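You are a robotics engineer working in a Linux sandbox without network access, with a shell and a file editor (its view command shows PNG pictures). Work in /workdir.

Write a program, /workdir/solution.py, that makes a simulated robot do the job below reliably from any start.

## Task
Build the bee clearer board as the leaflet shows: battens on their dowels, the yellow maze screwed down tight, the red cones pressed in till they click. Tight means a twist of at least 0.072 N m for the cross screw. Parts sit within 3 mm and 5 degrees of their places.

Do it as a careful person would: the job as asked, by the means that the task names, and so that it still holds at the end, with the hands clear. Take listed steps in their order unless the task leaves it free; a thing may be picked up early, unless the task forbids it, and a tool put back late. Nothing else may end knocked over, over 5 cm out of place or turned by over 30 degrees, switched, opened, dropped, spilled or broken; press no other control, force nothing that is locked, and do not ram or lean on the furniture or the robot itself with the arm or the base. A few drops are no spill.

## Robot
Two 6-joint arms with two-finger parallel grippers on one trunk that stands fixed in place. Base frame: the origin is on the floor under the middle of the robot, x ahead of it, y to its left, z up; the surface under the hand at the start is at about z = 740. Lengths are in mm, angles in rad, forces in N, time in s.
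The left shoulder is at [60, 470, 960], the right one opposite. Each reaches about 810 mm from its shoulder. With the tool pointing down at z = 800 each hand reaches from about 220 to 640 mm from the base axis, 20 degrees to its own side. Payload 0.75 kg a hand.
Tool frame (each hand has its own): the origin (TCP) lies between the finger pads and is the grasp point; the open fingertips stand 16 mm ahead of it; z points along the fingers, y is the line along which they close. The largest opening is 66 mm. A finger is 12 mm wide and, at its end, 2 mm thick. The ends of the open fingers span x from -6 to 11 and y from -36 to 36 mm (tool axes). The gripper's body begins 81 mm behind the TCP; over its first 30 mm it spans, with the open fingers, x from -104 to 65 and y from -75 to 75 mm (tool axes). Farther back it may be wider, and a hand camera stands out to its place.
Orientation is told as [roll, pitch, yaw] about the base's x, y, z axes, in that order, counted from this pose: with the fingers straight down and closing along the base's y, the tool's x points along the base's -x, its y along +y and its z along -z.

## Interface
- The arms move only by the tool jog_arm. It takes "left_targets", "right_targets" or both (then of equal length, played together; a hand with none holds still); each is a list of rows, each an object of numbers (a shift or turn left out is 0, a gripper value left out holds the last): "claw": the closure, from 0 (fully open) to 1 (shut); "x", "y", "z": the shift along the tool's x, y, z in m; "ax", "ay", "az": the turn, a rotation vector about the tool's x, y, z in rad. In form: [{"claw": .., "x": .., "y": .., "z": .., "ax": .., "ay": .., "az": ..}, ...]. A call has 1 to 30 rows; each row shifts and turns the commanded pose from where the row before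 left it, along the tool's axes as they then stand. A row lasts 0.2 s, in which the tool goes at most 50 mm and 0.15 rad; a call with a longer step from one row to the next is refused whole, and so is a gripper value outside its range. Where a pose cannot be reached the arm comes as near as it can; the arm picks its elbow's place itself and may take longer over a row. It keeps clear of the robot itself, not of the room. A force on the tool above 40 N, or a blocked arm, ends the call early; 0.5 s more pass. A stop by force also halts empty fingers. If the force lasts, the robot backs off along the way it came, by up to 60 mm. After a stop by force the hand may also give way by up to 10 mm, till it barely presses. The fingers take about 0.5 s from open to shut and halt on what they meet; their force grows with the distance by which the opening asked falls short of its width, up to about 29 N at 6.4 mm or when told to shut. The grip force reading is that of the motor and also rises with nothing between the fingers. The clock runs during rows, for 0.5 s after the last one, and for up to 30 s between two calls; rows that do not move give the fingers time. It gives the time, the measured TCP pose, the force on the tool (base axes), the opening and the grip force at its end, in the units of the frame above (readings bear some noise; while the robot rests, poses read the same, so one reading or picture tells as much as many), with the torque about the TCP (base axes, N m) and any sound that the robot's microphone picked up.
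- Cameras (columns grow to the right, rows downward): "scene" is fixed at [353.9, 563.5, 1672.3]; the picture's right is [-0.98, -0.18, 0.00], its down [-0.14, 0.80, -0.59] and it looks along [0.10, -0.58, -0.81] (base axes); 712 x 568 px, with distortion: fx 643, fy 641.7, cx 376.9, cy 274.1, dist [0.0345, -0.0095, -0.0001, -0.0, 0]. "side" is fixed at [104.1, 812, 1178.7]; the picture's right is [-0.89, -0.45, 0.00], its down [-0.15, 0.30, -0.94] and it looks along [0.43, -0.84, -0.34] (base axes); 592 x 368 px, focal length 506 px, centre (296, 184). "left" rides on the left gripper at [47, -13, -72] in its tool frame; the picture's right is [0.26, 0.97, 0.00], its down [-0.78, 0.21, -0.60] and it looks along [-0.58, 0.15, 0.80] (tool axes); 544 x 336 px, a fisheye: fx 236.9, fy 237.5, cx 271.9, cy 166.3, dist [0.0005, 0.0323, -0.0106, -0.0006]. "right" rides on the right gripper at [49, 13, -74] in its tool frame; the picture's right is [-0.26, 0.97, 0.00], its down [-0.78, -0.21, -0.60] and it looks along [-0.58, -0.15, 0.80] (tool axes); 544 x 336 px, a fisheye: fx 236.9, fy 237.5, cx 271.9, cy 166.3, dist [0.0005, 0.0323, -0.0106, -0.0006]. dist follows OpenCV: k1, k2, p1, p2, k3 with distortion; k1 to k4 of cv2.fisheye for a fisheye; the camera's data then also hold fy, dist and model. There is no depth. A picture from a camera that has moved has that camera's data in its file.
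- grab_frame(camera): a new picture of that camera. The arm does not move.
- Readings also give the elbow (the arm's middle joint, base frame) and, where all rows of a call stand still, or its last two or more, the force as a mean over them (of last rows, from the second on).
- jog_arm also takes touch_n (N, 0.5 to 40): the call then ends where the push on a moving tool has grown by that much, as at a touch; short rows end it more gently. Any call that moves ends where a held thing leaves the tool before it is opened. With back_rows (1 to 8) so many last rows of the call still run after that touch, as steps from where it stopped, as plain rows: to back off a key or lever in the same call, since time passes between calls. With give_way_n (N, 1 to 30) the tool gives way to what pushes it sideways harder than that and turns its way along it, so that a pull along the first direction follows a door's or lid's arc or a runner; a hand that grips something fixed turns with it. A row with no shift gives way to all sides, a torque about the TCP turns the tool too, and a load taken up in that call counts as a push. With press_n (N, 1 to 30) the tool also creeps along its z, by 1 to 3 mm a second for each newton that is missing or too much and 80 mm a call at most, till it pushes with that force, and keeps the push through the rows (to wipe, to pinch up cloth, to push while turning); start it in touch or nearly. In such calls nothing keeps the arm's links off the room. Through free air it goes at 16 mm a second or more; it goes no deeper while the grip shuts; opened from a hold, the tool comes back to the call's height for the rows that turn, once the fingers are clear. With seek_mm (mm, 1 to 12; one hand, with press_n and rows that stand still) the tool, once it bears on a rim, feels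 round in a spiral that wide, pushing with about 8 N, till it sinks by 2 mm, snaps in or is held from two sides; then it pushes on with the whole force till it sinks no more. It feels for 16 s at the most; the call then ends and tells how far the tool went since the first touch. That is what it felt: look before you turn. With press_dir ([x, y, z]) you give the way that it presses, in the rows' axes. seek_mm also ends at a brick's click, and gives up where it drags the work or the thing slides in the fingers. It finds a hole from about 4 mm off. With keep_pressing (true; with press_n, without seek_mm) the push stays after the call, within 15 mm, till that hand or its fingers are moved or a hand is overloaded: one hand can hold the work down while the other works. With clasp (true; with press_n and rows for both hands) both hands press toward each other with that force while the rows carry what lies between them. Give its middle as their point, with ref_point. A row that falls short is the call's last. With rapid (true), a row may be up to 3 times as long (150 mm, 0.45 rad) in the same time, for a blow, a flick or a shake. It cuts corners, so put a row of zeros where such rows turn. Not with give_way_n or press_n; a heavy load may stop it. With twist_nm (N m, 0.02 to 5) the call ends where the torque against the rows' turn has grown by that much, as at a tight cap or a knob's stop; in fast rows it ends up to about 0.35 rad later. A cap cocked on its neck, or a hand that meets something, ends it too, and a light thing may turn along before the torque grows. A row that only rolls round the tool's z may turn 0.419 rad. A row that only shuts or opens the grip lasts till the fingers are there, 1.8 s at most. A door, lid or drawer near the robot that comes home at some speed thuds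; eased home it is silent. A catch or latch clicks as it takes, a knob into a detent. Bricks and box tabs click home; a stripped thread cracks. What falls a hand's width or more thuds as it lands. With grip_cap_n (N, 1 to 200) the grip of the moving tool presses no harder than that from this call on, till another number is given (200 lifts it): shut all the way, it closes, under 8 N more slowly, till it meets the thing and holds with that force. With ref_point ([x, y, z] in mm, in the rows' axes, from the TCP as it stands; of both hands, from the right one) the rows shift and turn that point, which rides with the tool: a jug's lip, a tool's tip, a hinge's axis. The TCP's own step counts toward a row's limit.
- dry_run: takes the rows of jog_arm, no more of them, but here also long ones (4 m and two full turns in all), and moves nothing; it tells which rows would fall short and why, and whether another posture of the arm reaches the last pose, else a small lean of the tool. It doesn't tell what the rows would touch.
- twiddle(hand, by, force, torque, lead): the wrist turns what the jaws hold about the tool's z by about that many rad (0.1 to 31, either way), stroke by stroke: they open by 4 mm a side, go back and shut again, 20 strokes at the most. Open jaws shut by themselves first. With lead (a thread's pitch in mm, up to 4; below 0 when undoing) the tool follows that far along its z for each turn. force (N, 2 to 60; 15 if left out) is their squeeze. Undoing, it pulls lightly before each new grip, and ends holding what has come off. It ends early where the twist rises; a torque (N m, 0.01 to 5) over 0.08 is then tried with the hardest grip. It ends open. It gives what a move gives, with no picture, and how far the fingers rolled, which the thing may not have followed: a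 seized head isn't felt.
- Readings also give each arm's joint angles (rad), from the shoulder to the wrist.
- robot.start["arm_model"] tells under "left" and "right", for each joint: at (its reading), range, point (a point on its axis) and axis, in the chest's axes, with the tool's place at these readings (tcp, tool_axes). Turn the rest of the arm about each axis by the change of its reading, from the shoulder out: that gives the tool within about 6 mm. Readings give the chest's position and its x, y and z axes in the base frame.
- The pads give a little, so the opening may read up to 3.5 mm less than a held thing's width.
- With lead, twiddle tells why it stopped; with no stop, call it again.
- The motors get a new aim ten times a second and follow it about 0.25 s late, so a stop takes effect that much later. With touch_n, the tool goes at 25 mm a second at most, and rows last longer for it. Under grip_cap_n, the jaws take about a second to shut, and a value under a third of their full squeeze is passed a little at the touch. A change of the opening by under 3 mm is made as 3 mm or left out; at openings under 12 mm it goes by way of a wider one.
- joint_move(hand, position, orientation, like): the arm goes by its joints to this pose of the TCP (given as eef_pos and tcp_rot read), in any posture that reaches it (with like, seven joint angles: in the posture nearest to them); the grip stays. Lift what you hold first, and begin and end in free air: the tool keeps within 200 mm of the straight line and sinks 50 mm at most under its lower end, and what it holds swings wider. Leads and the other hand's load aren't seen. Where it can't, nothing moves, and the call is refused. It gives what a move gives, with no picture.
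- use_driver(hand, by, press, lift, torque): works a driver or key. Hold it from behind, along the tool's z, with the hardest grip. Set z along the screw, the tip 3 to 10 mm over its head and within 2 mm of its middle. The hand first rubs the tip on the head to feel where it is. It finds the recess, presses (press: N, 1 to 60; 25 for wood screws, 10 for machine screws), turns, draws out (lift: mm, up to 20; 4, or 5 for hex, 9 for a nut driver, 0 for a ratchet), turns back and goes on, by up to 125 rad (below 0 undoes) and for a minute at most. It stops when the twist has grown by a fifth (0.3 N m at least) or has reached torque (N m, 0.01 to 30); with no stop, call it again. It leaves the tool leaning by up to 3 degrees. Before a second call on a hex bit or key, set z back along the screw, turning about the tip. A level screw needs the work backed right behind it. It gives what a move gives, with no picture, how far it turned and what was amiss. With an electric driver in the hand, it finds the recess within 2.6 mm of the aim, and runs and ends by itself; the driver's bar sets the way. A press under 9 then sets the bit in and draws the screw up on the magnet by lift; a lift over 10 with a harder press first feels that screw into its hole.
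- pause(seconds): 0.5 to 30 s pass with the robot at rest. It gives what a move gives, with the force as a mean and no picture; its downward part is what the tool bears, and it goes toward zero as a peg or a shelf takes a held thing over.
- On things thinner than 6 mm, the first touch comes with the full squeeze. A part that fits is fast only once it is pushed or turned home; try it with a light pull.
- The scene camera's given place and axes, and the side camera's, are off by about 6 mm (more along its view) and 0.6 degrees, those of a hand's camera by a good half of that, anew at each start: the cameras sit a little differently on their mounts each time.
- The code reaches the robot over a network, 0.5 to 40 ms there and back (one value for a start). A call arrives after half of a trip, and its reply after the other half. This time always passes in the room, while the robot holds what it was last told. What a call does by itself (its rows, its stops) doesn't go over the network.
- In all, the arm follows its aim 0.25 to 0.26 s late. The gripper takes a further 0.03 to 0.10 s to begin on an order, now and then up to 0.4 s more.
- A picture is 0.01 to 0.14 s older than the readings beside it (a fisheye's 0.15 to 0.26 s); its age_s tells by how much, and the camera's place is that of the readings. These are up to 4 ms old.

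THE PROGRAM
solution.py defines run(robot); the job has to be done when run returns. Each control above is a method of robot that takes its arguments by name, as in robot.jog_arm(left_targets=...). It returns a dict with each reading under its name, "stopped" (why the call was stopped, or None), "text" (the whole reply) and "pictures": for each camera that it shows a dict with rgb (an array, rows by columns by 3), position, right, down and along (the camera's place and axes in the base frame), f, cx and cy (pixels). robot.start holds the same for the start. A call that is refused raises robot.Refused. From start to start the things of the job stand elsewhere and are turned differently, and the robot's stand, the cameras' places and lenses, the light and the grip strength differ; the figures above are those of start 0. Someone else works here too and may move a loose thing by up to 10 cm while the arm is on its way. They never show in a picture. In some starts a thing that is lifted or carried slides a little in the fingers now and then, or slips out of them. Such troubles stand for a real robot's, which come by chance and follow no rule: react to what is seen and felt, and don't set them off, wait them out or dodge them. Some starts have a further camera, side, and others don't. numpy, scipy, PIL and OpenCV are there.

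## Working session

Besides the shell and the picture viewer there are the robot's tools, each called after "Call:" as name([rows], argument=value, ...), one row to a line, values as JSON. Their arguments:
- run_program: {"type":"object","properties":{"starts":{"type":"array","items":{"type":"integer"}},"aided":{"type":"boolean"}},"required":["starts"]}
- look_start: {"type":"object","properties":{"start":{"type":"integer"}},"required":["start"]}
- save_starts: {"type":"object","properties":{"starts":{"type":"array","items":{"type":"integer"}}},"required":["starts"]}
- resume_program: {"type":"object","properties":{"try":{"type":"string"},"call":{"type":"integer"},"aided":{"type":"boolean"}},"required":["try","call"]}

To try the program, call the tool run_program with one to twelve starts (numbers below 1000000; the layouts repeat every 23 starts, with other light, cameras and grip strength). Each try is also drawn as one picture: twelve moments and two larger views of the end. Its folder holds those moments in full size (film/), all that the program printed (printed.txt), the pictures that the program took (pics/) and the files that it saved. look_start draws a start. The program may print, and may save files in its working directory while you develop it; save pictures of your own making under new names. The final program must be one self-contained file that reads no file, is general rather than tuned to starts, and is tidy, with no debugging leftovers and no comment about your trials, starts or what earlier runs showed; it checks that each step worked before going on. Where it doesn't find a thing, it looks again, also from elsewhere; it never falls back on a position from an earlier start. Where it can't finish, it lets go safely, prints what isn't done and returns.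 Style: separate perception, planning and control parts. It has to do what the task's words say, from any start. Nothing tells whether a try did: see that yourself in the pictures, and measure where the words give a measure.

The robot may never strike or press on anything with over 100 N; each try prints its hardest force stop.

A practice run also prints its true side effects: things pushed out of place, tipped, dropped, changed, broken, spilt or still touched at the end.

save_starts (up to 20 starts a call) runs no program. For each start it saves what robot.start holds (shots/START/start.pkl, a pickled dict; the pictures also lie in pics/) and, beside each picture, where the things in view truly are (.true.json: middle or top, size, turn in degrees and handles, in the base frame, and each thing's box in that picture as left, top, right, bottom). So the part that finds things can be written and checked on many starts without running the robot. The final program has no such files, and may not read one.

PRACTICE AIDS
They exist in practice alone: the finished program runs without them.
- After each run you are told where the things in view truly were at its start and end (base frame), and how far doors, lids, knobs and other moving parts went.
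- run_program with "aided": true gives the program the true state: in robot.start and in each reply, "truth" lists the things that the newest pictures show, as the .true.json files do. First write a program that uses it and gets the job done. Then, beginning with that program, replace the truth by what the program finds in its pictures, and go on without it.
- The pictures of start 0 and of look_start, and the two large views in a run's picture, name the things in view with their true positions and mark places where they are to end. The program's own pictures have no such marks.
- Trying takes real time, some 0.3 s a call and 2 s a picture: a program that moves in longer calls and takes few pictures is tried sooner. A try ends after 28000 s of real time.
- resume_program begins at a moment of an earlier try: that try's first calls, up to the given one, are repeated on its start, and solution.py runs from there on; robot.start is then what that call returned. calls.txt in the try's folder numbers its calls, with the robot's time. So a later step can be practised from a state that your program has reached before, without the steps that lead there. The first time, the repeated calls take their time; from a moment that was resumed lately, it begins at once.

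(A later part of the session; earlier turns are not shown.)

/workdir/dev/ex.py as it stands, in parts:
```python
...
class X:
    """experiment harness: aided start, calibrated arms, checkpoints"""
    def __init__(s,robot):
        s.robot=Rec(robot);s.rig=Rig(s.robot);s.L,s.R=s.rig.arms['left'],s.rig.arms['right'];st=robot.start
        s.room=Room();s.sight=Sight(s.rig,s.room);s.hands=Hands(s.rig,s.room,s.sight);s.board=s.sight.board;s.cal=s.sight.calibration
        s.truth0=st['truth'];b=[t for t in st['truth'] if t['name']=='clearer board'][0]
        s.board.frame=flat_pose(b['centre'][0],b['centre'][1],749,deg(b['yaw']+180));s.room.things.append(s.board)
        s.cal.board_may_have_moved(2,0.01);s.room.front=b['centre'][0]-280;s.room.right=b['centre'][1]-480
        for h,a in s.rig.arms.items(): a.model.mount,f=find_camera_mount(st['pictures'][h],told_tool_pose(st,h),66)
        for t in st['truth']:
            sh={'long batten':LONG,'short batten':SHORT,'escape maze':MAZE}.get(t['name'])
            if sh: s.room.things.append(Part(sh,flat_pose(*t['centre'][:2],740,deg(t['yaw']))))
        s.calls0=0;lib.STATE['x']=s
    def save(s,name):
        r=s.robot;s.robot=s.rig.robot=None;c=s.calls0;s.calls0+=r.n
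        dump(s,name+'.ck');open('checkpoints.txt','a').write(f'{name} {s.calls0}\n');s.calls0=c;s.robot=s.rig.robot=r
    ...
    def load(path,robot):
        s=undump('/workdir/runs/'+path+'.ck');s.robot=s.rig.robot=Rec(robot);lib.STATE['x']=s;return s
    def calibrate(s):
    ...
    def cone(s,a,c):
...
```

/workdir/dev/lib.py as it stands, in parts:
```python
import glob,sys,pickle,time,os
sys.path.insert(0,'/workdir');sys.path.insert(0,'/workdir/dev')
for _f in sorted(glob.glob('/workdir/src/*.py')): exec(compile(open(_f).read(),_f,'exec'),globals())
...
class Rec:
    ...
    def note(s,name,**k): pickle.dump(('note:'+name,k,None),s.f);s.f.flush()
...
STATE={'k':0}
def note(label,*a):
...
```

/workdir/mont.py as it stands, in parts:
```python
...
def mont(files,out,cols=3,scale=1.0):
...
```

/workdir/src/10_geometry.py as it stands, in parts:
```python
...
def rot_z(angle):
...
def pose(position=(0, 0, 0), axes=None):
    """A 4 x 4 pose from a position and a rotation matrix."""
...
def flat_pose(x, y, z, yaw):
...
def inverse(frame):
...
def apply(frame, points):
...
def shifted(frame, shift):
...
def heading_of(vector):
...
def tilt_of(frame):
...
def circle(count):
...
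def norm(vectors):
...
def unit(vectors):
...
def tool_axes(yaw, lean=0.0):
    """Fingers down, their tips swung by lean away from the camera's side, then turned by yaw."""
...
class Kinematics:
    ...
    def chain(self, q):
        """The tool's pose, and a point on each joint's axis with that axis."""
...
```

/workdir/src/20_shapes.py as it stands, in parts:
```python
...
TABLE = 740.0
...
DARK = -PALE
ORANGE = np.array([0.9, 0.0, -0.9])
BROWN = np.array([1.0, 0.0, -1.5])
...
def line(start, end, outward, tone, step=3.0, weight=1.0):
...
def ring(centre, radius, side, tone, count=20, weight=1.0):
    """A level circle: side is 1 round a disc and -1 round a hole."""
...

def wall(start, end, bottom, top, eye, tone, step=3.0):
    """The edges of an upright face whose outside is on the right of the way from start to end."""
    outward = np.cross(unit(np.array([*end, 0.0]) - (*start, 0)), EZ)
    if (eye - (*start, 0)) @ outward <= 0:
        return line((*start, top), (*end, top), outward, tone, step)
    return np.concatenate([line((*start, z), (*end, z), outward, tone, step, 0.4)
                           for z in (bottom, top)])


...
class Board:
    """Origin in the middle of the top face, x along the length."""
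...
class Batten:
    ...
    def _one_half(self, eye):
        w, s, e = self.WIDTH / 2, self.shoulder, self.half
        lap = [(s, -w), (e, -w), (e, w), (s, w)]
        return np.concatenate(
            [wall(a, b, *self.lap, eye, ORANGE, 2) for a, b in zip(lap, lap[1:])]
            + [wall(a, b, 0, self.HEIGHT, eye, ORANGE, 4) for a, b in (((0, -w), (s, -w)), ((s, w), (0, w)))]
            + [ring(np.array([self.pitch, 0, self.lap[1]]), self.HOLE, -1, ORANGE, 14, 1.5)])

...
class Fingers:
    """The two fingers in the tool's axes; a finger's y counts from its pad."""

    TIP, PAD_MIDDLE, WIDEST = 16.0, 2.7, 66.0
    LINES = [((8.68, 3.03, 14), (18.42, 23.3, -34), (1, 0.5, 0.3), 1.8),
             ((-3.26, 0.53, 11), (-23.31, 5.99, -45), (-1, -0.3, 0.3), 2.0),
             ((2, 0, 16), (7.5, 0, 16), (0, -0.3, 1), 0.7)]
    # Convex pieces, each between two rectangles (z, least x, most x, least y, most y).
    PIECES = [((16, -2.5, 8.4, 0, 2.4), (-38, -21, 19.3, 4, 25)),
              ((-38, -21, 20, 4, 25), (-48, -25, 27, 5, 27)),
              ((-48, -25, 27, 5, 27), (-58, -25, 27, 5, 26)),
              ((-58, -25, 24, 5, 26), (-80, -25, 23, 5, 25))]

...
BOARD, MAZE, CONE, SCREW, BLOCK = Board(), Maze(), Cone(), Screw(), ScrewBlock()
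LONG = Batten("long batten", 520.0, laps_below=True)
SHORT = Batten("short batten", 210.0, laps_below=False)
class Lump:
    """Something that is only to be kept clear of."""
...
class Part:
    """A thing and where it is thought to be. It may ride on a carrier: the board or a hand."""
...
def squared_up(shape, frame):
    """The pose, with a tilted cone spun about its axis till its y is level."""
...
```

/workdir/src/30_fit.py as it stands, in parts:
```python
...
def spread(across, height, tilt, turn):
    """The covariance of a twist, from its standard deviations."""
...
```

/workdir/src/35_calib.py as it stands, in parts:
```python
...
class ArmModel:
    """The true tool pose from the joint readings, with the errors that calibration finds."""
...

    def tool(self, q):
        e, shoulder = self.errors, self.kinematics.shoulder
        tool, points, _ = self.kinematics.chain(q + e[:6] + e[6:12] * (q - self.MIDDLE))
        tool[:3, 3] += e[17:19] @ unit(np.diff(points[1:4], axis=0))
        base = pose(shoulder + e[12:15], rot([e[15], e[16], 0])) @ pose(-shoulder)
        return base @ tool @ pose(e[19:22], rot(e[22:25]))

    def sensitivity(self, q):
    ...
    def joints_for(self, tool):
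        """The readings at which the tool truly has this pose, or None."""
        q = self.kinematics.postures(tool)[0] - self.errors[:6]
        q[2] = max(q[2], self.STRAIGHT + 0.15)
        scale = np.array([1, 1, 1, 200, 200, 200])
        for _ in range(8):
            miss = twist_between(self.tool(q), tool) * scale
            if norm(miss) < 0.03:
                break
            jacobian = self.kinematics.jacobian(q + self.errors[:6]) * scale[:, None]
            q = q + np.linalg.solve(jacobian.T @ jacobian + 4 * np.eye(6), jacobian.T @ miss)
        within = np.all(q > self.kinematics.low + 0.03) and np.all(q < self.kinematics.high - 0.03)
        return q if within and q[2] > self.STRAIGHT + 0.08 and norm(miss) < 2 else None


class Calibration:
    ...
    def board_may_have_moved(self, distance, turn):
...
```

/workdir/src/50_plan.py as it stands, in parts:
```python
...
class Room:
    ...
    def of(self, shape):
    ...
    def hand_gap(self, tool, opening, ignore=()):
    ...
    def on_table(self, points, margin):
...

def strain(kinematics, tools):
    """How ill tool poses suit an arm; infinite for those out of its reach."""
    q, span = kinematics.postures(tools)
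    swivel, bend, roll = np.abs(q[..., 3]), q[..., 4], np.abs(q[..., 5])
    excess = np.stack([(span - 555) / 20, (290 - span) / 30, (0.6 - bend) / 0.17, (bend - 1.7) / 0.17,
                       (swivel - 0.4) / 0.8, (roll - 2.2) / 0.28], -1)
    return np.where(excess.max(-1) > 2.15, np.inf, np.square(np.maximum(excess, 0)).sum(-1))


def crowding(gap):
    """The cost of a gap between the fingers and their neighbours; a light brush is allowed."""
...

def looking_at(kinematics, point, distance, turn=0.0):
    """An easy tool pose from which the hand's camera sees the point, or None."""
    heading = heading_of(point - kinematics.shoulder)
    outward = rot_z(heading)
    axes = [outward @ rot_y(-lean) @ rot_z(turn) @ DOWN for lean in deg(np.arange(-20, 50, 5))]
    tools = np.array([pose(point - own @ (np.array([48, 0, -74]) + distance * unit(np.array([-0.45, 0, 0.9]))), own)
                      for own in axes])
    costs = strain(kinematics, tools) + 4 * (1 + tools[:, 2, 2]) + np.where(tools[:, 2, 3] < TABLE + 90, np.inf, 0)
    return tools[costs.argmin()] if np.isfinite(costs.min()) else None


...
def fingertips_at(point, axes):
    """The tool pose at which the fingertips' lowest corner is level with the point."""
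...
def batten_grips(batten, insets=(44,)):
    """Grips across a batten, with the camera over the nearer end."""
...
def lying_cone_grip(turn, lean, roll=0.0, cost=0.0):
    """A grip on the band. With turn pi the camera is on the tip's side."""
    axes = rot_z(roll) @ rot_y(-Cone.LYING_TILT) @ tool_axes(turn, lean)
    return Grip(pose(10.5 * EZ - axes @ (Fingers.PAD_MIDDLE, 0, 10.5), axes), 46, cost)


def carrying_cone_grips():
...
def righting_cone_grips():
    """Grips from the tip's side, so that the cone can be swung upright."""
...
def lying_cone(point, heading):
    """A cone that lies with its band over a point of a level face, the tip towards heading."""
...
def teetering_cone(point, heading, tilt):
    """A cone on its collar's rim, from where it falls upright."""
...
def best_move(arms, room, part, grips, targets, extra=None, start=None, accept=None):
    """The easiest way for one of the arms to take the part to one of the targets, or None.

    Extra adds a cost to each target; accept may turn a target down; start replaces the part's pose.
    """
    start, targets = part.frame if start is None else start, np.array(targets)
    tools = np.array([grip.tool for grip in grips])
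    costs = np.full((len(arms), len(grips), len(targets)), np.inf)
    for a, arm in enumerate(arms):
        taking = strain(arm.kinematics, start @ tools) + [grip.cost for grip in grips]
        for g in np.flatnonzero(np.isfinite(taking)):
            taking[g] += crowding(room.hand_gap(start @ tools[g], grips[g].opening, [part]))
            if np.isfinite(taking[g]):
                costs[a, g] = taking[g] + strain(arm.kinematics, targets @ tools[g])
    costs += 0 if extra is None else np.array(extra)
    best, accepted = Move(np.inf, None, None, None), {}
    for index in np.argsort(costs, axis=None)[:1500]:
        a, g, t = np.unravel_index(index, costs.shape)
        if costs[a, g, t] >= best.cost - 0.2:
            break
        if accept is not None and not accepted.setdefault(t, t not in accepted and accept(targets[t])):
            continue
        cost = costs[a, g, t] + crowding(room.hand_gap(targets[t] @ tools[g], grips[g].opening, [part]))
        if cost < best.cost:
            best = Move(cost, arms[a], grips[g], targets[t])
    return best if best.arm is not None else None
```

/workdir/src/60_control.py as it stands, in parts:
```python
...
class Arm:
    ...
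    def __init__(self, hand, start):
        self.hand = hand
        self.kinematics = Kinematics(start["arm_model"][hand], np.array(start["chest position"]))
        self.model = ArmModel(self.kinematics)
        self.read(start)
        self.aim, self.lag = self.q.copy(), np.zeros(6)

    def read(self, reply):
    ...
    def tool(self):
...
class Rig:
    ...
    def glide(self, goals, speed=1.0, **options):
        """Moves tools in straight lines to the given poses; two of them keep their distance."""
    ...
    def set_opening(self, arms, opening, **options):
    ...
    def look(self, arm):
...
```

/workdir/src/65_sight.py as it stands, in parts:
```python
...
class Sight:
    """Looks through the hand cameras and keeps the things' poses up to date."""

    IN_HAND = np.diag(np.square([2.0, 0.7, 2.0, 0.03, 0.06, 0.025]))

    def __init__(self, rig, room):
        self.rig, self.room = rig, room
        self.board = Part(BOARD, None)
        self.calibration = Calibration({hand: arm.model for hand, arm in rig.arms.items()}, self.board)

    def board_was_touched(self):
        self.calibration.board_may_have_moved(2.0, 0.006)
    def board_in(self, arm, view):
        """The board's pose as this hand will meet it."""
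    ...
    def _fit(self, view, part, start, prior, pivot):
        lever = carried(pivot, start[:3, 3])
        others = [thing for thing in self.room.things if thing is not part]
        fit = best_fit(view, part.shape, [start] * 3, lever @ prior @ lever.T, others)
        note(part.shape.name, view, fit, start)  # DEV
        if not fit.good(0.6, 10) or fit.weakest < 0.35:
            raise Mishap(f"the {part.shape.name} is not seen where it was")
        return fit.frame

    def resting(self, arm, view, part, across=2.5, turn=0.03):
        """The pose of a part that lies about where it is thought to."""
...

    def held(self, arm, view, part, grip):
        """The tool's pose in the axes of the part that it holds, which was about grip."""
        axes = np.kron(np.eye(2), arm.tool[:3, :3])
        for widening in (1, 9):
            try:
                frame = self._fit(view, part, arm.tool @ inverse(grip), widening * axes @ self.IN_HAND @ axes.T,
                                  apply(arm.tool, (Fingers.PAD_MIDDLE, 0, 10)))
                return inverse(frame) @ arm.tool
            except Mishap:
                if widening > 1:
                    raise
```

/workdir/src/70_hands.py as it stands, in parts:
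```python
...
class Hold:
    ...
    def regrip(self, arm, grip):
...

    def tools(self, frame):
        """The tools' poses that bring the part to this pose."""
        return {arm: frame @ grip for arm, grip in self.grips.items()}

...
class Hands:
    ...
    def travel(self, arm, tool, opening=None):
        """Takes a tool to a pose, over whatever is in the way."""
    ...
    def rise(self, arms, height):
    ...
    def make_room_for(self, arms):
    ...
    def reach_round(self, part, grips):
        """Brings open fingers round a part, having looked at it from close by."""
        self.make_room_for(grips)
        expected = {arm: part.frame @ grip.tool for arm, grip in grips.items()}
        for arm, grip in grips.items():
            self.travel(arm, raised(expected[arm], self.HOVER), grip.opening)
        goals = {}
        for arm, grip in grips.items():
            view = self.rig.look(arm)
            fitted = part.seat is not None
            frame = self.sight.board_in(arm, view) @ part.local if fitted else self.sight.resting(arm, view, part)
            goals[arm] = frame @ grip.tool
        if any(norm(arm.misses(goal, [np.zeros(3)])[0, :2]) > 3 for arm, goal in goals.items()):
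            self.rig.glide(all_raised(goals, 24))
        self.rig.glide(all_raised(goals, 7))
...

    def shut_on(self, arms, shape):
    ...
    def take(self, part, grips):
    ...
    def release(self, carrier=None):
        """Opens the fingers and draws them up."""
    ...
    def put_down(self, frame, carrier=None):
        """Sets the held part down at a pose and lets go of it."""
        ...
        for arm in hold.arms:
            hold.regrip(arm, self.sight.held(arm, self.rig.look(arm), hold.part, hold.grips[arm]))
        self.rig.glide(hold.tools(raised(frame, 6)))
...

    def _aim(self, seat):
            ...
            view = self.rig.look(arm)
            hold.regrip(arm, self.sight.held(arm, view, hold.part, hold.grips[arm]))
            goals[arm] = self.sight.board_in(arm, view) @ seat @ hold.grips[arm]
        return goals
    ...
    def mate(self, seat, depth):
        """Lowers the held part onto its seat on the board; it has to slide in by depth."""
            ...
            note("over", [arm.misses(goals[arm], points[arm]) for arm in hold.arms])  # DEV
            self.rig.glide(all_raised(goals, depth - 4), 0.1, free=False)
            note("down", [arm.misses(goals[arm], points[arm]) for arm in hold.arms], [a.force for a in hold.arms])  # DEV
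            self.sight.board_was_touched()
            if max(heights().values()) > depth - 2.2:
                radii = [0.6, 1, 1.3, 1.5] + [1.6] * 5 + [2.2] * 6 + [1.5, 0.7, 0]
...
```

Call:
run_program(starts=[0], aided=true)

```text
start 0: the program crashed; ended at 79 s after 52 calls; force stops 0; side effects: none; picture: runs/019_start0/film.png
truly, at the start (base frame, mm): clearer board middle [553.0, -135.0, 753.0], turned -91.0 degrees; long batten middle [347.0, -143.0, 749.0], turned -86.0 degrees; short batten middle [579.0, 189.0, 749.0], turned -12.0 degrees; long batten middle [403.0, -122.0, 749.0], turned -91.0 degrees; short batten middle [654.0, 297.0, 749.0], turned -173.0 degrees; escape maze middle [557.0, -446.0, 745.0], turned -1.0 degrees; escape cone middle [334.0, 197.0, 752.0], turned 156.0 degrees; escape cone middle [451.0, 293.0, 752.0], turned 133.0 degrees; escape cone middle [408.0, -451.0, 752.0], turned -42.0 degrees; escape cone middle [350.0, -530.0, 752.0], turned -74.0 degrees; stubby screwdriver middle [524.0, -548.0, 756.0], turned 31.0 degrees
truly, at the end (base frame, mm): clearer board middle [554.0, -135.0, 753.0], turned -91.0 degrees; long batten middle [347.0, -143.0, 749.0], turned -86.0 degrees; short batten middle [579.0, 189.0, 749.0], turned -12.0 degrees; long batten middle [459.0, -133.0, 758.0], turned -91.0 degrees; short batten middle [654.0, 297.0, 749.0], turned -173.0 degrees; escape maze middle [557.0, -446.0, 745.0], turned -1.0 degrees; escape cone middle [334.0, 197.0, 752.0], turned 156.0 degrees; escape cone middle [451.0, 293.0, 752.0], turned 133.0 degrees; escape cone middle [408.0, -451.0, 752.0], turned -42.0 degrees; escape cone middle [350.0, -530.0, 752.0], turned -74.0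 degrees; stubby screwdriver middle [524.0, -548.0, 756.0], turned 31.0 degrees; leaflet middle [831.0, -39.0, 873.0], turned -95.0 degrees; scrap tray middle [545.0, 450.0, 751.0], turned -90.0 degrees
Traceback (most recent call last):
  File "solution.py", line 16, in run
    seat_long(far,95);x.save('first')
    ~~~~~~~~~^^^^^^^^
  File "solution.py", line 13, in seat_long
    for a in (x.L,x.R): v=x.rig.look(a);B=x.sight.board_in(a,v);note('seated?',twist_between(B@seat,x.sight.resting(a,v,part))*[1,1,1,1e3,1e3,1e3])
                                                                                                    ~~~~~~~~~~~~~~~^^^^^^^^^^
  File "/workdir/src/65_sight.py", line 48, in resting
    part.frame = squared_up(part.shape, self._fit(view, part, part.frame, prior, pivot))
                                        ~~~~~~~~~^^^^^^^^^^^^^^^^^^^^^^^^^^^^^^^^^^^^^^
  File "/workdir/src/65_sight.py", line 37, in _fit
    raise Mishap(f"the {part.shape.name} is not seen where it was")
lib.Mishap: the long batten is not seen where it was
```

```bash
cd /workdir; cat runs/019*/log.txt runs/019*/checkpoints.txt
```

```text
[4] board #1 0.99 186 w0.97 (0.3 0.5 0.3 0.7 -0.6 -0.9)
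[6] board #2 1.00 216 w0.99 (0.0 0.0 -0.0 0.0 -0.1 -0.2)
[8] board #3 1.00 167 w0.99 (-0.0 -0.0 -0.0 -0.2 0.4 -0.2)
[10] board #4 1.00 238 w0.99 (-0.0 0.0 0.1 0.1 -0.5 0.6)
[12] board #5 0.93 190 w0.87 (-0.1 -0.1 0.0 -0.6 -0.4 0.3)
[15] board #6 0.99 158 w0.97 (0.1 -0.0 -0.1 0.2 0.4 0.0)
[17] board #7 1.00 189 w0.99 (-0.0 -0.0 -0.0 -0.2 0.2 -0.0)
[19] board #8 1.00 205 w0.99 (0.1 -0.1 0.2 -0.4 -0.2 -0.1)
[21] board #9 1.00 183 w0.99 (0.4 0.3 -0.1 0.6 0.3 2.1)
[23] board #10 1.00 114 w0.99 (0.0 -0.0 -0.1 -0.3 0.1 -0.2)
[24] grip 0.00 32 10.00
[24] grip 0.03 32 10.00
[27] long batten #11 0.97 144 w0.71 (-1.3 0.9 0.1 1.3 -13.0 2.9)
[28] long batten #12 0.97 147 w0.72 (0.4 0.2 0.5 0.0 0.1 2.7)
[31] reached (-0.1 0.4 -0.9 1.1 -1.4 3.3) (0.1 0.4 -0.2 1.7 -1.9 -1.5)
[32] shut 19.10 19.10 29.00 29.10
[37] long batten #13 0.79 79 w0.71 (-1.3 -0.9 1.0 -7.7 -37.4 -7.1)
[37] board #14 1.00 154 w0.99 (-0.2 0.0 0.0 0.5 -0.4 -0.3)
[38] long batten #15 0.88 112 w0.76 (0.0 0.7 -0.9 -4.9 -4.0 -0.1)
[38] board #16 0.95 122 w0.93 (-0.0 0.0 -0.3 -0.3 0.6 -0.0)
[40] long batten #17 0.77 78 w0.76 (-0.3 0.0 -1.6 5.9 -8.6 -2.2)
[40] board #18 1.00 146 w0.98 (-0.1 0.0 -0.3 0.7 0.5 -0.3)
[41] long batten #19 0.92 116 w0.70 (-0.4 0.1 0.6 2.9 -4.0 2.0)
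[41] board #20 0.99 122 w0.97 (-0.0 -0.0 -0.1 -0.9 -0.0 0.2)
[47] over (-0.7 0.9 -20.8) (-0.5 0.3 -20.2)
[48] down (-0.6 1.0 -14.6) (0.3 0.3 -11.7) (-1.5 1.0 1.2) (-1.7 -1.0 1.6)
[49] home (-1.2 0.8 -0.0) (-0.9 0.4 -0.4) (0.0 1.3 3.9) (-1.3 -2.2 9.4)
[52] board #21 0.82 162 w0.67 (-0.0 -0.0 0.3 -0.2 -0.2 -0.2)
[52] long batten #22 0.91 128 w0.34 (-1.0 0.5 -0.3 2.4 -6.5 -0.6)
cal 24
```

```bash
cd /workdir; python - <<'E'
import glob,cv2
from mont import mont
fs=sorted(glob.glob('runs/019*/v/*.jpg'));mont([fs[i] for i in (10,12,16,18,17,21)],'v/a.png',3,1)
E
```

```text
(no output)
```

View /workdir/v/a.png

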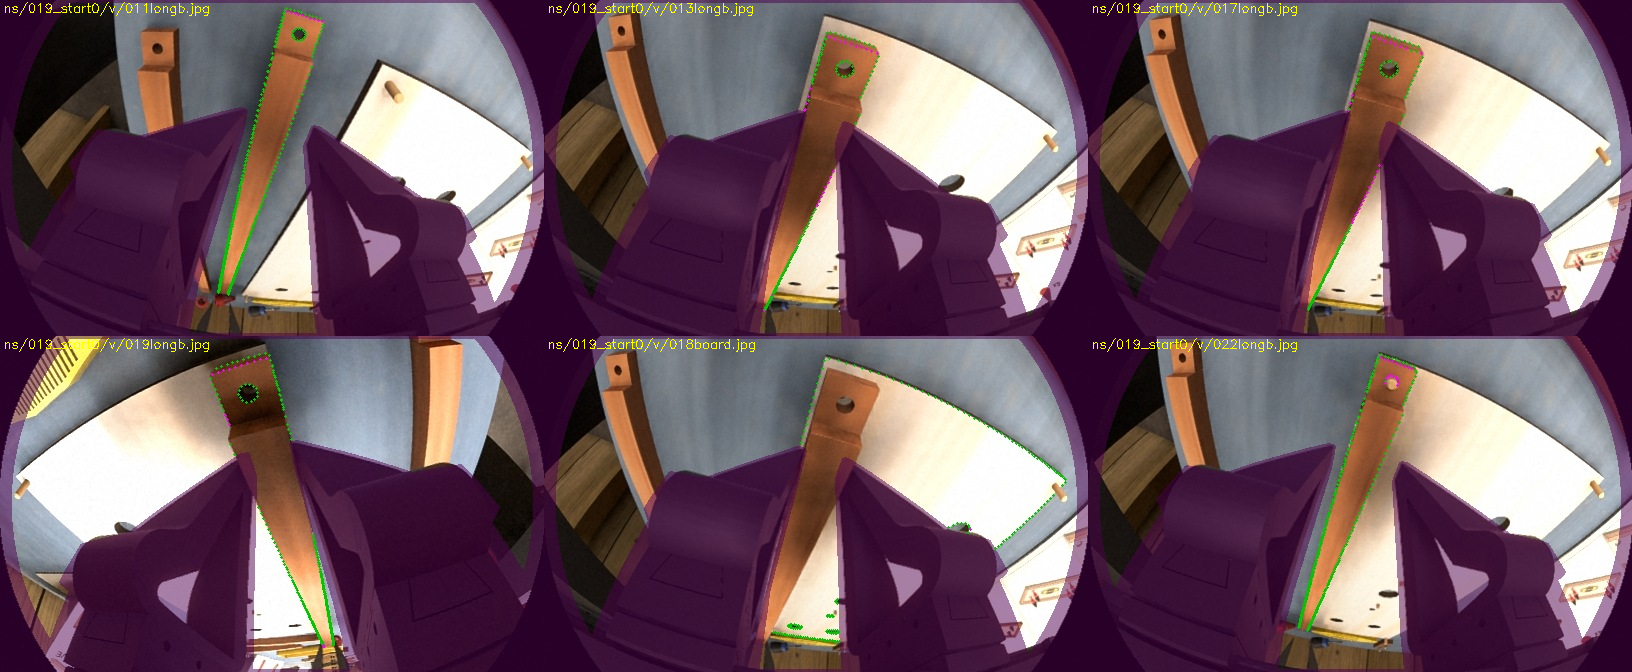

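```bash
cd /workdir; python - <<'E'
s=open('src/20_shapes.py').read()
s=s.replace('''def wall(start, end, bottom, top, eye, tone, step=3.0):
    """The edges of an upright face whose outside is on the right of the way from start to end."""
    outward = np.cross(unit(np.array([*end, 0.0]) - (*start, 0)), EZ)
    if (eye - (*start, 0)) @ outward <= 0:
        return line((*start, top), (*end, top), outward, tone, step)
    return np.concatenate([line((*start, z), (*end, z), outward, tone, step, 0.4)
                           for z in (bottom, top)])
''','''def wall(start, end, bottom, top, eye, tone, step=3.0, shaded=True):
    """The edges of an upright face whose outside is on the right of the way from start to end.

    A face that is turned to the eye shows its foot, and also its brow if it is shaded.
    """
    outward = np.cross(unit(np.array([*end, 0.0]) - (*start, 0)), EZ)
    facing = (eye - (*start, 0)) @ outward > 0
    heights = (top,) if not facing else (bottom, top) if shaded else (bottom,)
    return np.concatenate([line((*start, z), (*end, z), outward, tone, step, 1 / len(heights))
                           for z in heights])
''')
s=s.replace("ORANGE = np.array([0.9, 0.0, -0.9])","ORANGE = np.array([0.9, -0.35, -0.9])\nLIT = np.array([0.9, 0.0, -0.9])")
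s=s.replace('''            [wall(a, b, *self.lap, eye, ORANGE, 2) for a, b in zip(lap, lap[1:])]
            + [wall(a, b, 0, self.HEIGHT, eye, ORANGE, 4) for a, b in (((0, -w), (s, -w)), ((s, w), (0, w)))]
            + [ring(np.array([self.pitch, 0, self.lap[1]]), self.HOLE, -1, ORANGE, 14, 1.5)])''','''            [wall(a, b, *self.lap, eye, ORANGE, 2, shaded=False) for a, b in zip(lap, lap[1:])]
            + [wall(a, b, 0, self.HEIGHT, eye, ORANGE, 4, shaded=False)
               for a, b in (((0, -w), (s, -w)), ((s, w), (0, w)))]
            + [ring(np.array([self.pitch, 0, self.lap[1]]), self.HOLE, -1, LIT, 14)])''')
open('src/20_shapes.py','w').write(s)

s=open('src/65_sight.py').read()
a=s.index('    def held(self')
s=s[:a]+'''    def held(self, arm, view, hold):
        """Measures how a held part lies in this hand."""
        axes = np.kron(np.eye(2), arm.tool[:3, :3])
        deviations = self.IN_BOTH_HANDS if len(hold.arms) == 2 else self.IN_HAND
        for widening in (1, 3):
            prior = axes @ np.diag((widening * deviations) ** 2) @ axes.T
            try:
                frame = self._fit(view, hold.part, hold.expected(arm), prior, apply(arm.tool, Fingers.PAD))
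            except Mishap:
                if widening > 1:
                    raise
            else:
                return hold.regrip(arm, inverse(frame) @ arm.tool)

    def off_seat(self, arm, view, part, seat):
        """How far across and how far above its seat each hole of a part lies."""
        self.board_in(arm, view)
        seated = self.board_in(arm, view) @ seat
        prior = spread(1.2, 2.5, 0.08 if part.shape is CONE else 2.5 / norm(part.shape.holes).max(), 0.01)
        frame = self._fit(view, part, seated, prior, seated[:3, 3])
        part.frame = self.board.frame @ seat @ inverse(seated) @ frame
        misses = apply(frame, part.shape.holes) - apply(seated, part.shape.holes)
        return norm(misses[:, :2]), misses[:, 2]
'''.replace("        self.board_in(arm, view)\n","")
s=s.replace("    IN_HAND = np.diag(np.square([2.0, 0.7, 2.0, 0.03, 0.06, 0.025]))","    IN_HAND = np.array([2.0, 0.7, 2.0, 0.03, 0.05, 0.02])\n    IN_BOTH_HANDS = np.array([2.0, 0.7, 1.5, 0.02, 0.004, 0.004])")
s=s.replace("fit.weakest < 0.35","fit.weakest < 0.3")
open('src/65_sight.py','w').write(s)

s=open('src/20_shapes.py').read()
s=s.replace("    TIP, PAD_MIDDLE, WIDEST = 16.0, 2.7, 66.0","    TIP, PAD_MIDDLE, WIDEST = 16.0, 2.7, 66.0\n    PAD = np.array([PAD_MIDDLE, 0, 10])")
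open('src/20_shapes.py','w').write(s)

s=open('src/70_hands.py').read()
s=s.replace('''    def tools(self, frame):''','''    def expected(self, arm):
        """The part's pose by this hand's grip, and in line with the other hand if that holds it too."""
        frame, pivot = arm.tool @ inverse(self.grips[arm]), apply(arm.tool, Fingers.PAD)
        for other in set(self.arms) - {arm}:
            assumed, actual = (unit(apply(tool, Fingers.PAD) - pivot) for tool in (frame @ self.grips[other], other.tool))
            frame = pose(pivot, rot(np.cross(assumed, actual))) @ shifted(frame, -pivot)
        return frame

    def tools(self, frame):''')
s=s.replace("hold.regrip(arm, self.sight.held(arm, self.rig.look(arm), hold.part, hold.grips[arm]))","self.sight.held(arm, self.rig.look(arm), hold)")
s=s.replace("hold.regrip(arm, self.sight.held(arm, view, hold.part, hold.grips[arm]))","self.sight.held(arm, view, hold)")
open('src/70_hands.py','w').write(s)

s=open('src/50_plan.py').read()
s=s.replace("pose(10.5 * EZ - axes @ (Fingers.PAD_MIDDLE, 0, 10.5), axes)","pose(10.5 * EZ - axes @ Fingers.PAD, axes)")
s=s.replace('''        for g in np.flatnonzero(np.isfinite(taking)):
            taking[g] += crowding(room.hand_gap(start @ tools[g], grips[g].opening, [part]))
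            if np.isfinite(taking[g]):
                costs[a, g] = taking[g] + strain(arm.kinematics, targets @ tools[g])
''','''        for g in np.argsort(taking)[:min(np.isfinite(taking).sum(), 60)]:
            taking[g] += crowding(room.hand_gap(start @ tools[g], grips[g].opening, [part]))
            if np.isfinite(taking[g]):
                costs[a, g] = taking[g] + strain(arm.kinematics, targets @ tools[g])
''')
s=s.replace("[:1500]:","[:600]:")
s=s.replace('''        if accept is not None and not accepted.setdefault(t, t not in accepted and accept(targets[t])):
            continue
        cost = costs[a, g, t] + crowding(room.hand_gap(targets[t] @ tools[g], grips[g].opening, [part]))
        if cost < best.cost:
''','''        if t not in accepted:
            accepted[t] = accept is None or accept(targets[t])
        if not accepted[t]:
            continue
        cost = costs[a, g, t] + crowding(room.hand_gap(targets[t] @ tools[g], grips[g].opening, [part]))
        if cost < best.cost:
''')
s+='''

def two_handed_grips(arms, room, batten, target):
    """A grip near each end of a long batten that also suits its target, or None."""
    chosen = {}
    for arm in arms:
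        side = np.sign(arm.kinematics.shoulder[1] * batten.frame[1, 0])
        own = [grip for grip in batten_grips(LONG, (44, 70, 110)) if grip.tool[0, 3] * side > 0]
        move = best_move([arm], room, batten, own, [target])
        if move is None:
            return None
        chosen[arm] = move.grip
    return chosen


def free_spots(room, board, radius, part):
    """Points on the table or on the board that have so much free room round them."""
    spots = np.stack(np.meshgrid(np.arange(room.front, 700, 18), np.arange(room.right, 520, 18), [TABLE]), -1)
    spots = spots[room.on_table(spots, radius + 10)]
    local = apply(inverse(board.frame), spots)[:, :2]
    features = np.array(Board.CONE_HOLES + [(x, 0) for x in (0, -Board.PEG, Board.PEG)])
    on_board = (np.all(np.abs(local) < Board.HALF - radius - 10, 1)
                & (norm(local[:, None] - features).min(1) > radius + 8))
    spots[on_board, 2] += Board.THICK
    gaps = np.where(on_board, room.gaps(spots + 3 * EZ, [part, board]), room.gaps(spots + 3 * EZ, [part]))
    return spots[gaps > radius]


def upright_strain(arms, points):
    """How ill it suits the better arm to reach the points from straight above."""
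    costs = []
    for arm in arms:
        tools = np.array([fingertips_at(point, tool_axes(heading_of(point - arm.kinematics.shoulder)))
                          for point in points])
        costs.append(strain(arm.kinematics, tools))
    return np.min(costs, 0)


def righting_move(arms, room, cone, spots, extra, start=None):
    """A move that swings a lying cone upright onto one of the spots, or None."""
    start = cone.frame if start is None else start
    extra = extra + norm(spots - start[:3, 3]) / 100
    best = np.argsort(extra)[:12]
    targets = [teetering_cone(spot, heading, deg(16)) for spot in spots[best] for heading in circle(18)]
    return best_move(arms, room, cone, righting_cone_grips(), targets, np.repeat(extra[best], 18), start)


def cone_move(arms, fitter, room, board, cone):
    """The next move for a lying cone: upright for the arm that is to fit it, else to where that can be done."""
    spots = free_spots(room, board, 24, cone)
    extra = upright_strain([fitter], spots)
    move = righting_move(arms, room, cone, spots, extra)
    if move is not None and move.cost < 6:
        return move
    beds = np.array([lying_cone(spot, heading) for spot in free_spots(room, board, 40, cone)
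                     for heading in circle(12)])
    ease = np.min([strain(arm.kinematics, beds @ grip.tool) + grip.cost
                   for arm in arms for grip in righting_cone_grips()], 0)
    ease += norm(beds[:, :3, 3] - cone.frame[:3, 3]) / 150 + norm(beds[:, :2, 3] - fitter.kinematics.shoulder[:2]) / 300
    best = np.argsort(ease)[:400]

    def can_be_righted(bed):
        then = righting_move(arms, room, cone, spots, extra, bed)
        return then is not None and then.cost < 4

    return best_move(arms, room, cone, carrying_cone_grips(), beds[best], ease[best], accept=can_be_righted) or move
'''
open('src/50_plan.py','w').write(s)
E
cat > solution.py <<'E'
import sys;sys.path.insert(0,'/workdir/dev')
from ex import *
def run(robot):
    x=X.load('019_start0/cal',robot);H=x.hands;room=x.room;arms=[x.L,x.R]
    room.things+=[Part(Lump((-48,-18,0),(48,18,33)),flat_pose(524,-548,740,deg(31))),Part(BLOCK,flat_pose(667,-480,740,deg(90))),Part(Lump((-105,-70,0),(105,70,24)),flat_pose(545,450,740,0))]
    def both(part,target):
        if part.frame[:3,0]@target[:3,0]<0: part.frame=part.frame@pose(axes=rot_z(np.pi))
        return two_handed_grips(arms,room,part,target)
    def seat_long(part,y):
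        seat=pose((0,y,0));H.take(part,both(part,x.board.frame@seat));H.mate(seat,17);H.release(x.board)
        for a in (x.L,x.R): note('seated?',x.sight.off_seat(a,x.rig.look(a),part,seat))
        part.seat=part.local=seat
    near,far=sorted(room.of(LONG),key=lambda p:p.frame[0,3])
    seat_long(far,95);x.save('first')
    T=x.board.frame@pose((0,-10-25,0));H.take(near,both(near,T));H.put_down(T,x.board);x.save('parked')
    T=flat_pose(440,-135,749,deg(90));G=both(far,T@far.seat);H.reach_round(far,G);H.shut_on(G,LONG)
    x.rig.glide({a:T@inverse(x.board.frame)@a.tool for a in G},0.3,free=False);x.board.frame=T;x.cal.board_may_have_moved(4,0.015)
    x.rig.set_opening(G,32);H.rise(G,38)
    for a in G: x.sight.board_in(a,x.rig.look(a))
    x.save('pulled')
    seat_long(near,-95);x.save('longs')
    def go(part,m,carrier=None):
        note('move',m.cost,m.arm.hand,np.degrees(tilt_of(DOWN@(part.frame@m.grip.tool)[:3,:3])),m.target[:3,3]);H.take(part,{m.arm:m.grip});H.put_down(m.target,carrier)
    def seat_short(part,xb):
        seats=[flat_pose(xb,0,0,t) for t in (deg(90),deg(-90))];m=best_move(arms,room,part,batten_grips(SHORT),[x.board.frame@s for s in seats]);seat=inverse(x.board.frame)@m.target
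        note('move',m.cost,m.arm.hand,np.degrees(tilt_of(DOWN@(part.frame@m.grip.tool)[:3,:3])))
        H.take(part,{m.arm:m.grip});H.mate(seat,8);H.release(x.board);a=m.arm
        note('seated?',x.sight.off_seat(a,x.rig.look(a),part,seat))
        H.travel(a,looking_at(a.kinematics,m.target[:3,3],190,0.9));note('seated?',x.sight.off_seat(a,x.rig.look(a),part,seat));part.seat=part.local=seat
    s1,s2=sorted(room.of(SHORT),key=lambda p:p.frame[1,3])
    go(s1,best_move([x.L],room,s1,batten_grips(SHORT),[x.board.frame@flat_pose(70,55,0,t) for t in (0,np.pi)]),x.board);x.save('relayed')
    seat_short(s1,-250);x.save('short1');seat_short(s2,250);x.save('shorts')
    for c in ((451,293),(334,197)):
        H.make_room_for([x.L]);cone=x.cone(x.L,c)
        while tilt_of(cone.frame)>0.5:
            t=time.time();m=cone_move(arms,x.L,room,x.board,cone);note('planned',time.time()-t);go(cone,m)
            if tilt_of(m.target)<0.5: cone.frame=pose(m.target[:3,3]*(1,1,0)+(0,0,m.target[2,3]-3.2))
            x.sight.resting(m.arm,x.rig.look(m.arm),cone,5)
    x.save('stood')
E
```

```text
(no output)
```

Call:
resume_program(try="019_start0", call=24, aided=true)

```text
start 0: the program crashed; ended at 103 s after 43 calls; force stops 0; side effects: clearer long is still touched; picture: runs/020_start0/film.png
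truly, at the start (base frame, mm): clearer board middle [553.0, -135.0, 753.0], turned -91.0 degrees; long batten middle [347.0, -143.0, 749.0], turned -86.0 degrees; short batten middle [579.0, 189.0, 749.0], turned -12.0 degrees; long batten middle [403.0, -122.0, 749.0], turned -91.0 degrees; short batten middle [654.0, 297.0, 749.0], turned -173.0 degrees; escape maze middle [557.0, -446.0, 745.0], turned -1.0 degrees; escape cone middle [334.0, 197.0, 752.0], turned 156.0 degrees; escape cone middle [451.0, 293.0, 752.0], turned 133.0 degrees; escape cone middle [408.0, -451.0, 752.0], turned -42.0 degrees; escape cone middle [350.0, -530.0, 752.0], turned -74.0 degrees; stubby screwdriver middle [524.0, -548.0, 756.0], turned 31.0 degrees
truly, at the end (base frame, mm): clearer board middle [553.0, -136.0, 753.0], turned -91.0 degrees; long batten middle [583.0, -138.0, 784.0], turned -91.0 degrees; short batten middle [579.0, 189.0, 749.0], turned -12.0 degrees; long batten middle [458.0, -134.0, 758.0], turned -91.0 degrees; short batten middle [654.0, 297.0, 749.0], turned -173.0 degrees; escape maze middle [557.0, -446.0, 745.0], turned -1.0 degrees; escape cone middle [334.0, 197.0, 752.0], turned 156.0 degrees; escape cone middle [451.0, 293.0, 752.0], turned 133.0 degrees; escape cone middle [408.0, -451.0, 752.0], turned -42.0 degrees; escape cone middle [350.0, -530.0, 752.0], turned -74.0 degrees; cross screw middle [667.0, -458.0, 754.0], turned -90.0 degrees; stubby screwdriver middle [524.0, -548.0, 756.0], turned 31.0 degrees; leaflet middle [831.0, -39.0, 873.0], turned -95.0 degrees; scrap tray middle [545.0, 450.0, 751.0], turned -90.0 degrees
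Traceback (most recent call last):
  File "solution.py", line 15, in run
    T=x.board.frame@pose((0,-10-25,0));H.take(near,both(near,T));H.put_down(T,x.board);x.save('parked')
                                                                 ~~~~~~~~~~^^^^^^^^^^^
  File "/workdir/src/70_hands.py", line 128, in put_down
    self.carry(raised(frame, 22))
    ~~~~~~~~~~^^^^^^^^^^^^^^^^^^^
  File "/workdir/src/70_hands.py", line 115, in carry
    self.rig.glide(tools)
    ~~~~~~~~~~~~~~^^^^^^^
  File "/workdir/src/60_control.py", line 188, in glide
    paths[arm] = [arm.joints_for(pose(
                  ~~~~~~~~~~~~~~^^^^^^
  File "/workdir/src/60_control.py", line 98, in joints_for
    raise Mishap(f"the {self.hand} arm cannot reach {tool[:3, 3].round()}")
lib.Mishap: the left arm cannot reach [588.  86. 794.]
```

```bash
cd /workdir; grep -v "\] board" runs/020*/log.txt; cat runs/020*/checkpoints.txt
```

```text
[27] long batten #1 1.00 159 w0.97 (-1.8 0.5 0.2 -0.6 -0.2 0.9)
[28] long batten #2 1.00 161 w0.97 (0.5 0.3 1.8 8.7 2.0 6.3)
[32] reached (-0.2 -0.6 -0.2 -1.5 0.2 -0.1) (0.4 -0.1 -1.0 -0.8 -4.6 3.8)
[33] shut 19.10 19.10 29.70 29.00
[38] long batten #3 0.98 95 w0.97 (-0.9 -0.9 -0.4 2.5 -14.3 -4.5)
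[39] long batten #5 0.97 128 w0.96 (0.0 0.3 -1.9 -2.4 -9.7 1.0)
[41] long batten #7 0.98 95 w0.97 (-0.7 -0.0 -0.4 1.7 -3.4 -3.4)
[42] long batten #9 0.96 128 w0.95 (0.3 -0.1 -0.3 -2.7 -4.5 -1.5)
[48] over (-0.3 0.1 -19.9) (0.9 -0.0 -19.9)
[49] down (0.2 0.4 -13.7) (-1.2 0.2 -14.8) (0.1 2.1 0.5) (-4.4 -1.6 1.5)
[50] circled (1.6 1.1 -13.4) (-0.3 1.1 -12.8) (-1.6 1.6 -0.3) (0.3 1.3 1.7)
[51] home (1.1 0.7 -0.2) (-0.7 0.5 -0.1) (-2.0 0.9 3.4) (-0.7 -0.6 6.8)
[54] long batten #12 0.96 146 w0.77 (0.3 1.1 -1.4 3.3 -1.0 -2.4)
[54] seated? (1.4 1.1) (-0.6 -2.2)
[55] long batten #14 0.96 150 w0.76 (0.9 0.6 -0.4 -0.4 -1.1 -0.1)
[55] seated? (1.1 1.1) (-0.5 -0.3)
[58] long batten #15 1.00 105 w0.92 (-0.4 0.7 -1.7 4.2 -4.8 -11.6)
[59] long batten #16 1.00 150 w0.95 (0.1 0.2 4.2 5.5 2.5 4.6)
[63] reached (1.0 0.3 -0.6 -2.0 2.2 6.8) (-0.1 -0.9 -0.3 -2.2 5.5 0.8)
[64] shut 19.10 19.10 28.80 29.00
first 55
```

```bash
cd /workdir; python - <<'E'
s=open('src/35_calib.py').read()
s=s.replace('''    def tool(self, q):
        e, shoulder = self.errors, self.kinematics.shoulder
        tool, points, _ = self.kinematics.chain(q + e[:6] + e[6:12] * (q - self.MIDDLE))
        tool[:3, 3] += e[17:19] @ unit(np.diff(points[1:4], axis=0))
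        base = pose(shoulder + e[12:15], rot([e[15], e[16], 0])) @ pose(-shoulder)
        return base @ tool @ pose(e[19:22], rot(e[22:25]))
''','''    def _base_and_flange(self):
        e, shoulder = self.errors, self.kinematics.shoulder
        return (pose(shoulder + e[12:15], rot([e[15], e[16], 0])) @ pose(-shoulder),
                pose(e[19:22], rot(e[22:25])))

    def tool(self, q):
        e, (base, flange) = self.errors, self._base_and_flange()
        tool, points, _ = self.kinematics.chain(q + e[:6] + e[6:12] * (q - self.MIDDLE))
        tool[:3, 3] += e[17:19] @ unit(np.diff(points[1:4], axis=0))
        return base @ tool @ flange

    def postures(self, tools):
        """Roughly the readings for tool poses, and how far each stretches the arm."""
        base, flange = self._base_and_flange()
        q, span = self.kinematics.postures(inverse(base) @ tools @ inverse(flange))
        return q - self.errors[:6], span - self.errors[17:19].sum()
''')
s=s.replace("q = self.kinematics.postures(tool)[0] - self.errors[:6]","q = self.postures(tool)[0]")
s=s.replace("q[2] > self.STRAIGHT + 0.08 and","q[2] > self.STRAIGHT + 0.06 and")
open('src/35_calib.py','w').write(s)
s=open('src/50_plan.py').read()
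s=s.replace("def strain(kinematics, tools):","def strain(arm, tools):").replace("q, span = kinematics.postures(tools)","q, span = arm.model.postures(tools)")
s=s.replace("strain(arm.kinematics,","strain(arm,").replace("def looking_at(kinematics,","def looking_at(arm,").replace("heading_of(point - kinematics.shoulder)","heading_of(point - arm.shoulder)").replace("strain(kinematics, tools) + 4","strain(arm, tools) + 4")
s=s.replace("kinematics.shoulder","shoulder").replace("(span - 555) / 20","(span - 553) / 20")
open('src/50_plan.py','w').write(s)
s=open('src/60_control.py').read()
s=s.replace("        self.model = ArmModel(self.kinematics)\n","        self.model, self.shoulder = ArmModel(self.kinematics), self.kinematics.shoulder\n")
open('src/60_control.py','w').write(s)
s=open('src/70_hands.py').read()
s=s.replace("arm.kinematics.shoulder","arm.shoulder")
s=s.replace('''        goals = {}
        for arm, grip in grips.items():
            view = self.rig.look(arm)
            fitted = part.seat is not None
            frame = self.sight.board_in(arm, view) @ part.local if fitted else self.sight.resting(arm, view, part)
            goals[arm] = frame @ grip.tool
''','''        frames = {}
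        for arm in grips:
            view = self.rig.look(arm)
            frames[arm] = (self.sight.resting(arm, view, part) if part.seat is None
                           else self.sight.board_in(arm, view) @ part.seat)
        goals = {arm: frames[arm] @ grip.tool for arm, grip in grips.items()}
''')
s=s.replace("depth - 4","depth - 7").replace("depth - 2.2","depth - 3")
open('src/70_hands.py','w').write(s)
s=open('src/65_sight.py').read()
s=s.replace('''        part.frame = squared_up(part.shape, self._fit(view, part, part.frame, prior, pivot))
        return part.frame''','''        return squared_up(part.shape, self._fit(view, part, part.frame, prior, pivot))''')
open('src/65_sight.py','w').write(s)
s=open('dev/ex.py').read()
s=s.replace("looking_at(a.kinematics","looking_at(a").replace("lib.STATE['x']=s;return s","lib.STATE['x']=s\n        for a in (s.L,s.R): a.shoulder=a.kinematics.shoulder\n        return s")
open('dev/ex.py','w').write(s)
s=open('solution.py').read()
s=s.replace("019_start0/cal","020_start0/first").replace("    room.things+=","    if 0: room.things+=").replace("    seat_long(far,95);x.save('first')\n","").replace("(0,-10-25,0)","(0,45,0)").replace("looking_at(a.kinematics","looking_at(a").replace("            x.sight.resting(","            cone.frame=x.sight.resting(")
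open('solution.py','w').write(s)
E
```

```text
(no output)
```

Call:
resume_program(try="020_start0", call=55, aided=true)

```text
start 0: the program crashed; ended at 286 s after 144 calls; force stops 0; side effects: clearer short is still touched; picture: runs/021_start0/film.png
truly, at the start (base frame, mm): clearer board middle [553.0, -135.0, 753.0], turned -91.0 degrees; long batten middle [347.0, -143.0, 749.0], turned -86.0 degrees; short batten middle [579.0, 189.0, 749.0], turned -12.0 degrees; long batten middle [403.0, -122.0, 749.0], turned -91.0 degrees; short batten middle [654.0, 297.0, 749.0], turned -173.0 degrees; escape maze middle [557.0, -446.0, 745.0], turned -1.0 degrees; escape cone middle [334.0, 197.0, 752.0], turned 156.0 degrees; escape cone middle [451.0, 293.0, 752.0], turned 133.0 degrees; escape cone middle [408.0, -451.0, 752.0], turned -42.0 degrees; escape cone middle [350.0, -530.0, 752.0], turned -74.0 degrees; stubby screwdriver middle [524.0, -548.0, 756.0], turned 31.0 degrees
truly, at the end (base frame, mm): clearer board middle [446.0, -135.0, 753.0], turned -91.0 degrees; long batten middle [541.0, -137.0, 758.0], turned -91.0 degrees; short batten middle [445.0, -385.0, 767.0], turned 179.0 degrees; long batten middle [351.0, -135.0, 758.0], turned -91.0 degrees; short batten middle [453.0, 117.0, 772.0], turned -180.0 degrees; escape maze middle [557.0, -446.0, 745.0], turned -1.0 degrees; escape cone middle [334.0, 197.0, 752.0], turned 156.0 degrees; escape cone middle [451.0, 293.0, 752.0], turned 133.0 degrees; escape cone middle [408.0, -451.0, 752.0], turned -42.0 degrees; escape cone middle [350.0, -530.0, 752.0], turned -74.0 degrees; stubby screwdriver middle [524.0, -548.0, 756.0], turned 31.0 degrees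; scrap tray middle [545.0, 450.0, 751.0], turned -90.0 degrees
Traceback (most recent call last):
  File "solution.py", line 31, in run
    seat_short(s1,-250);x.save('short1');seat_short(s2,250);x.save('shorts')
                                         ~~~~~~~~~~^^^^^^^^
  File "solution.py", line 26, in seat_short
    H.take(part,{m.arm:m.grip});H.mate(seat,8);H.release(x.board);a=m.arm
                                ~~~~~~^^^^^^^^
  File "/workdir/src/70_hands.py", line 161, in mate
    goals, points = self._aim(seat), self._mating_points()
                    ~~~~~~~~~^^^^^^
  File "/workdir/src/70_hands.py", line 143, in _aim
    self.sight.held(arm, view, hold)
    ~~~~~~~~~~~~~~~^^^^^^^^^^^^^^^^^
  File "/workdir/src/65_sight.py", line 58, in held
    frame = self._fit(view, hold.part, hold.expected(arm), prior, apply(arm.tool, Fingers.PAD))
  File "/workdir/src/65_sight.py", line 38, in _fit
    raise Mishap(f"the {part.shape.name} is not seen where it was")
lib.Mishap: the short batten is not seen where it was
```

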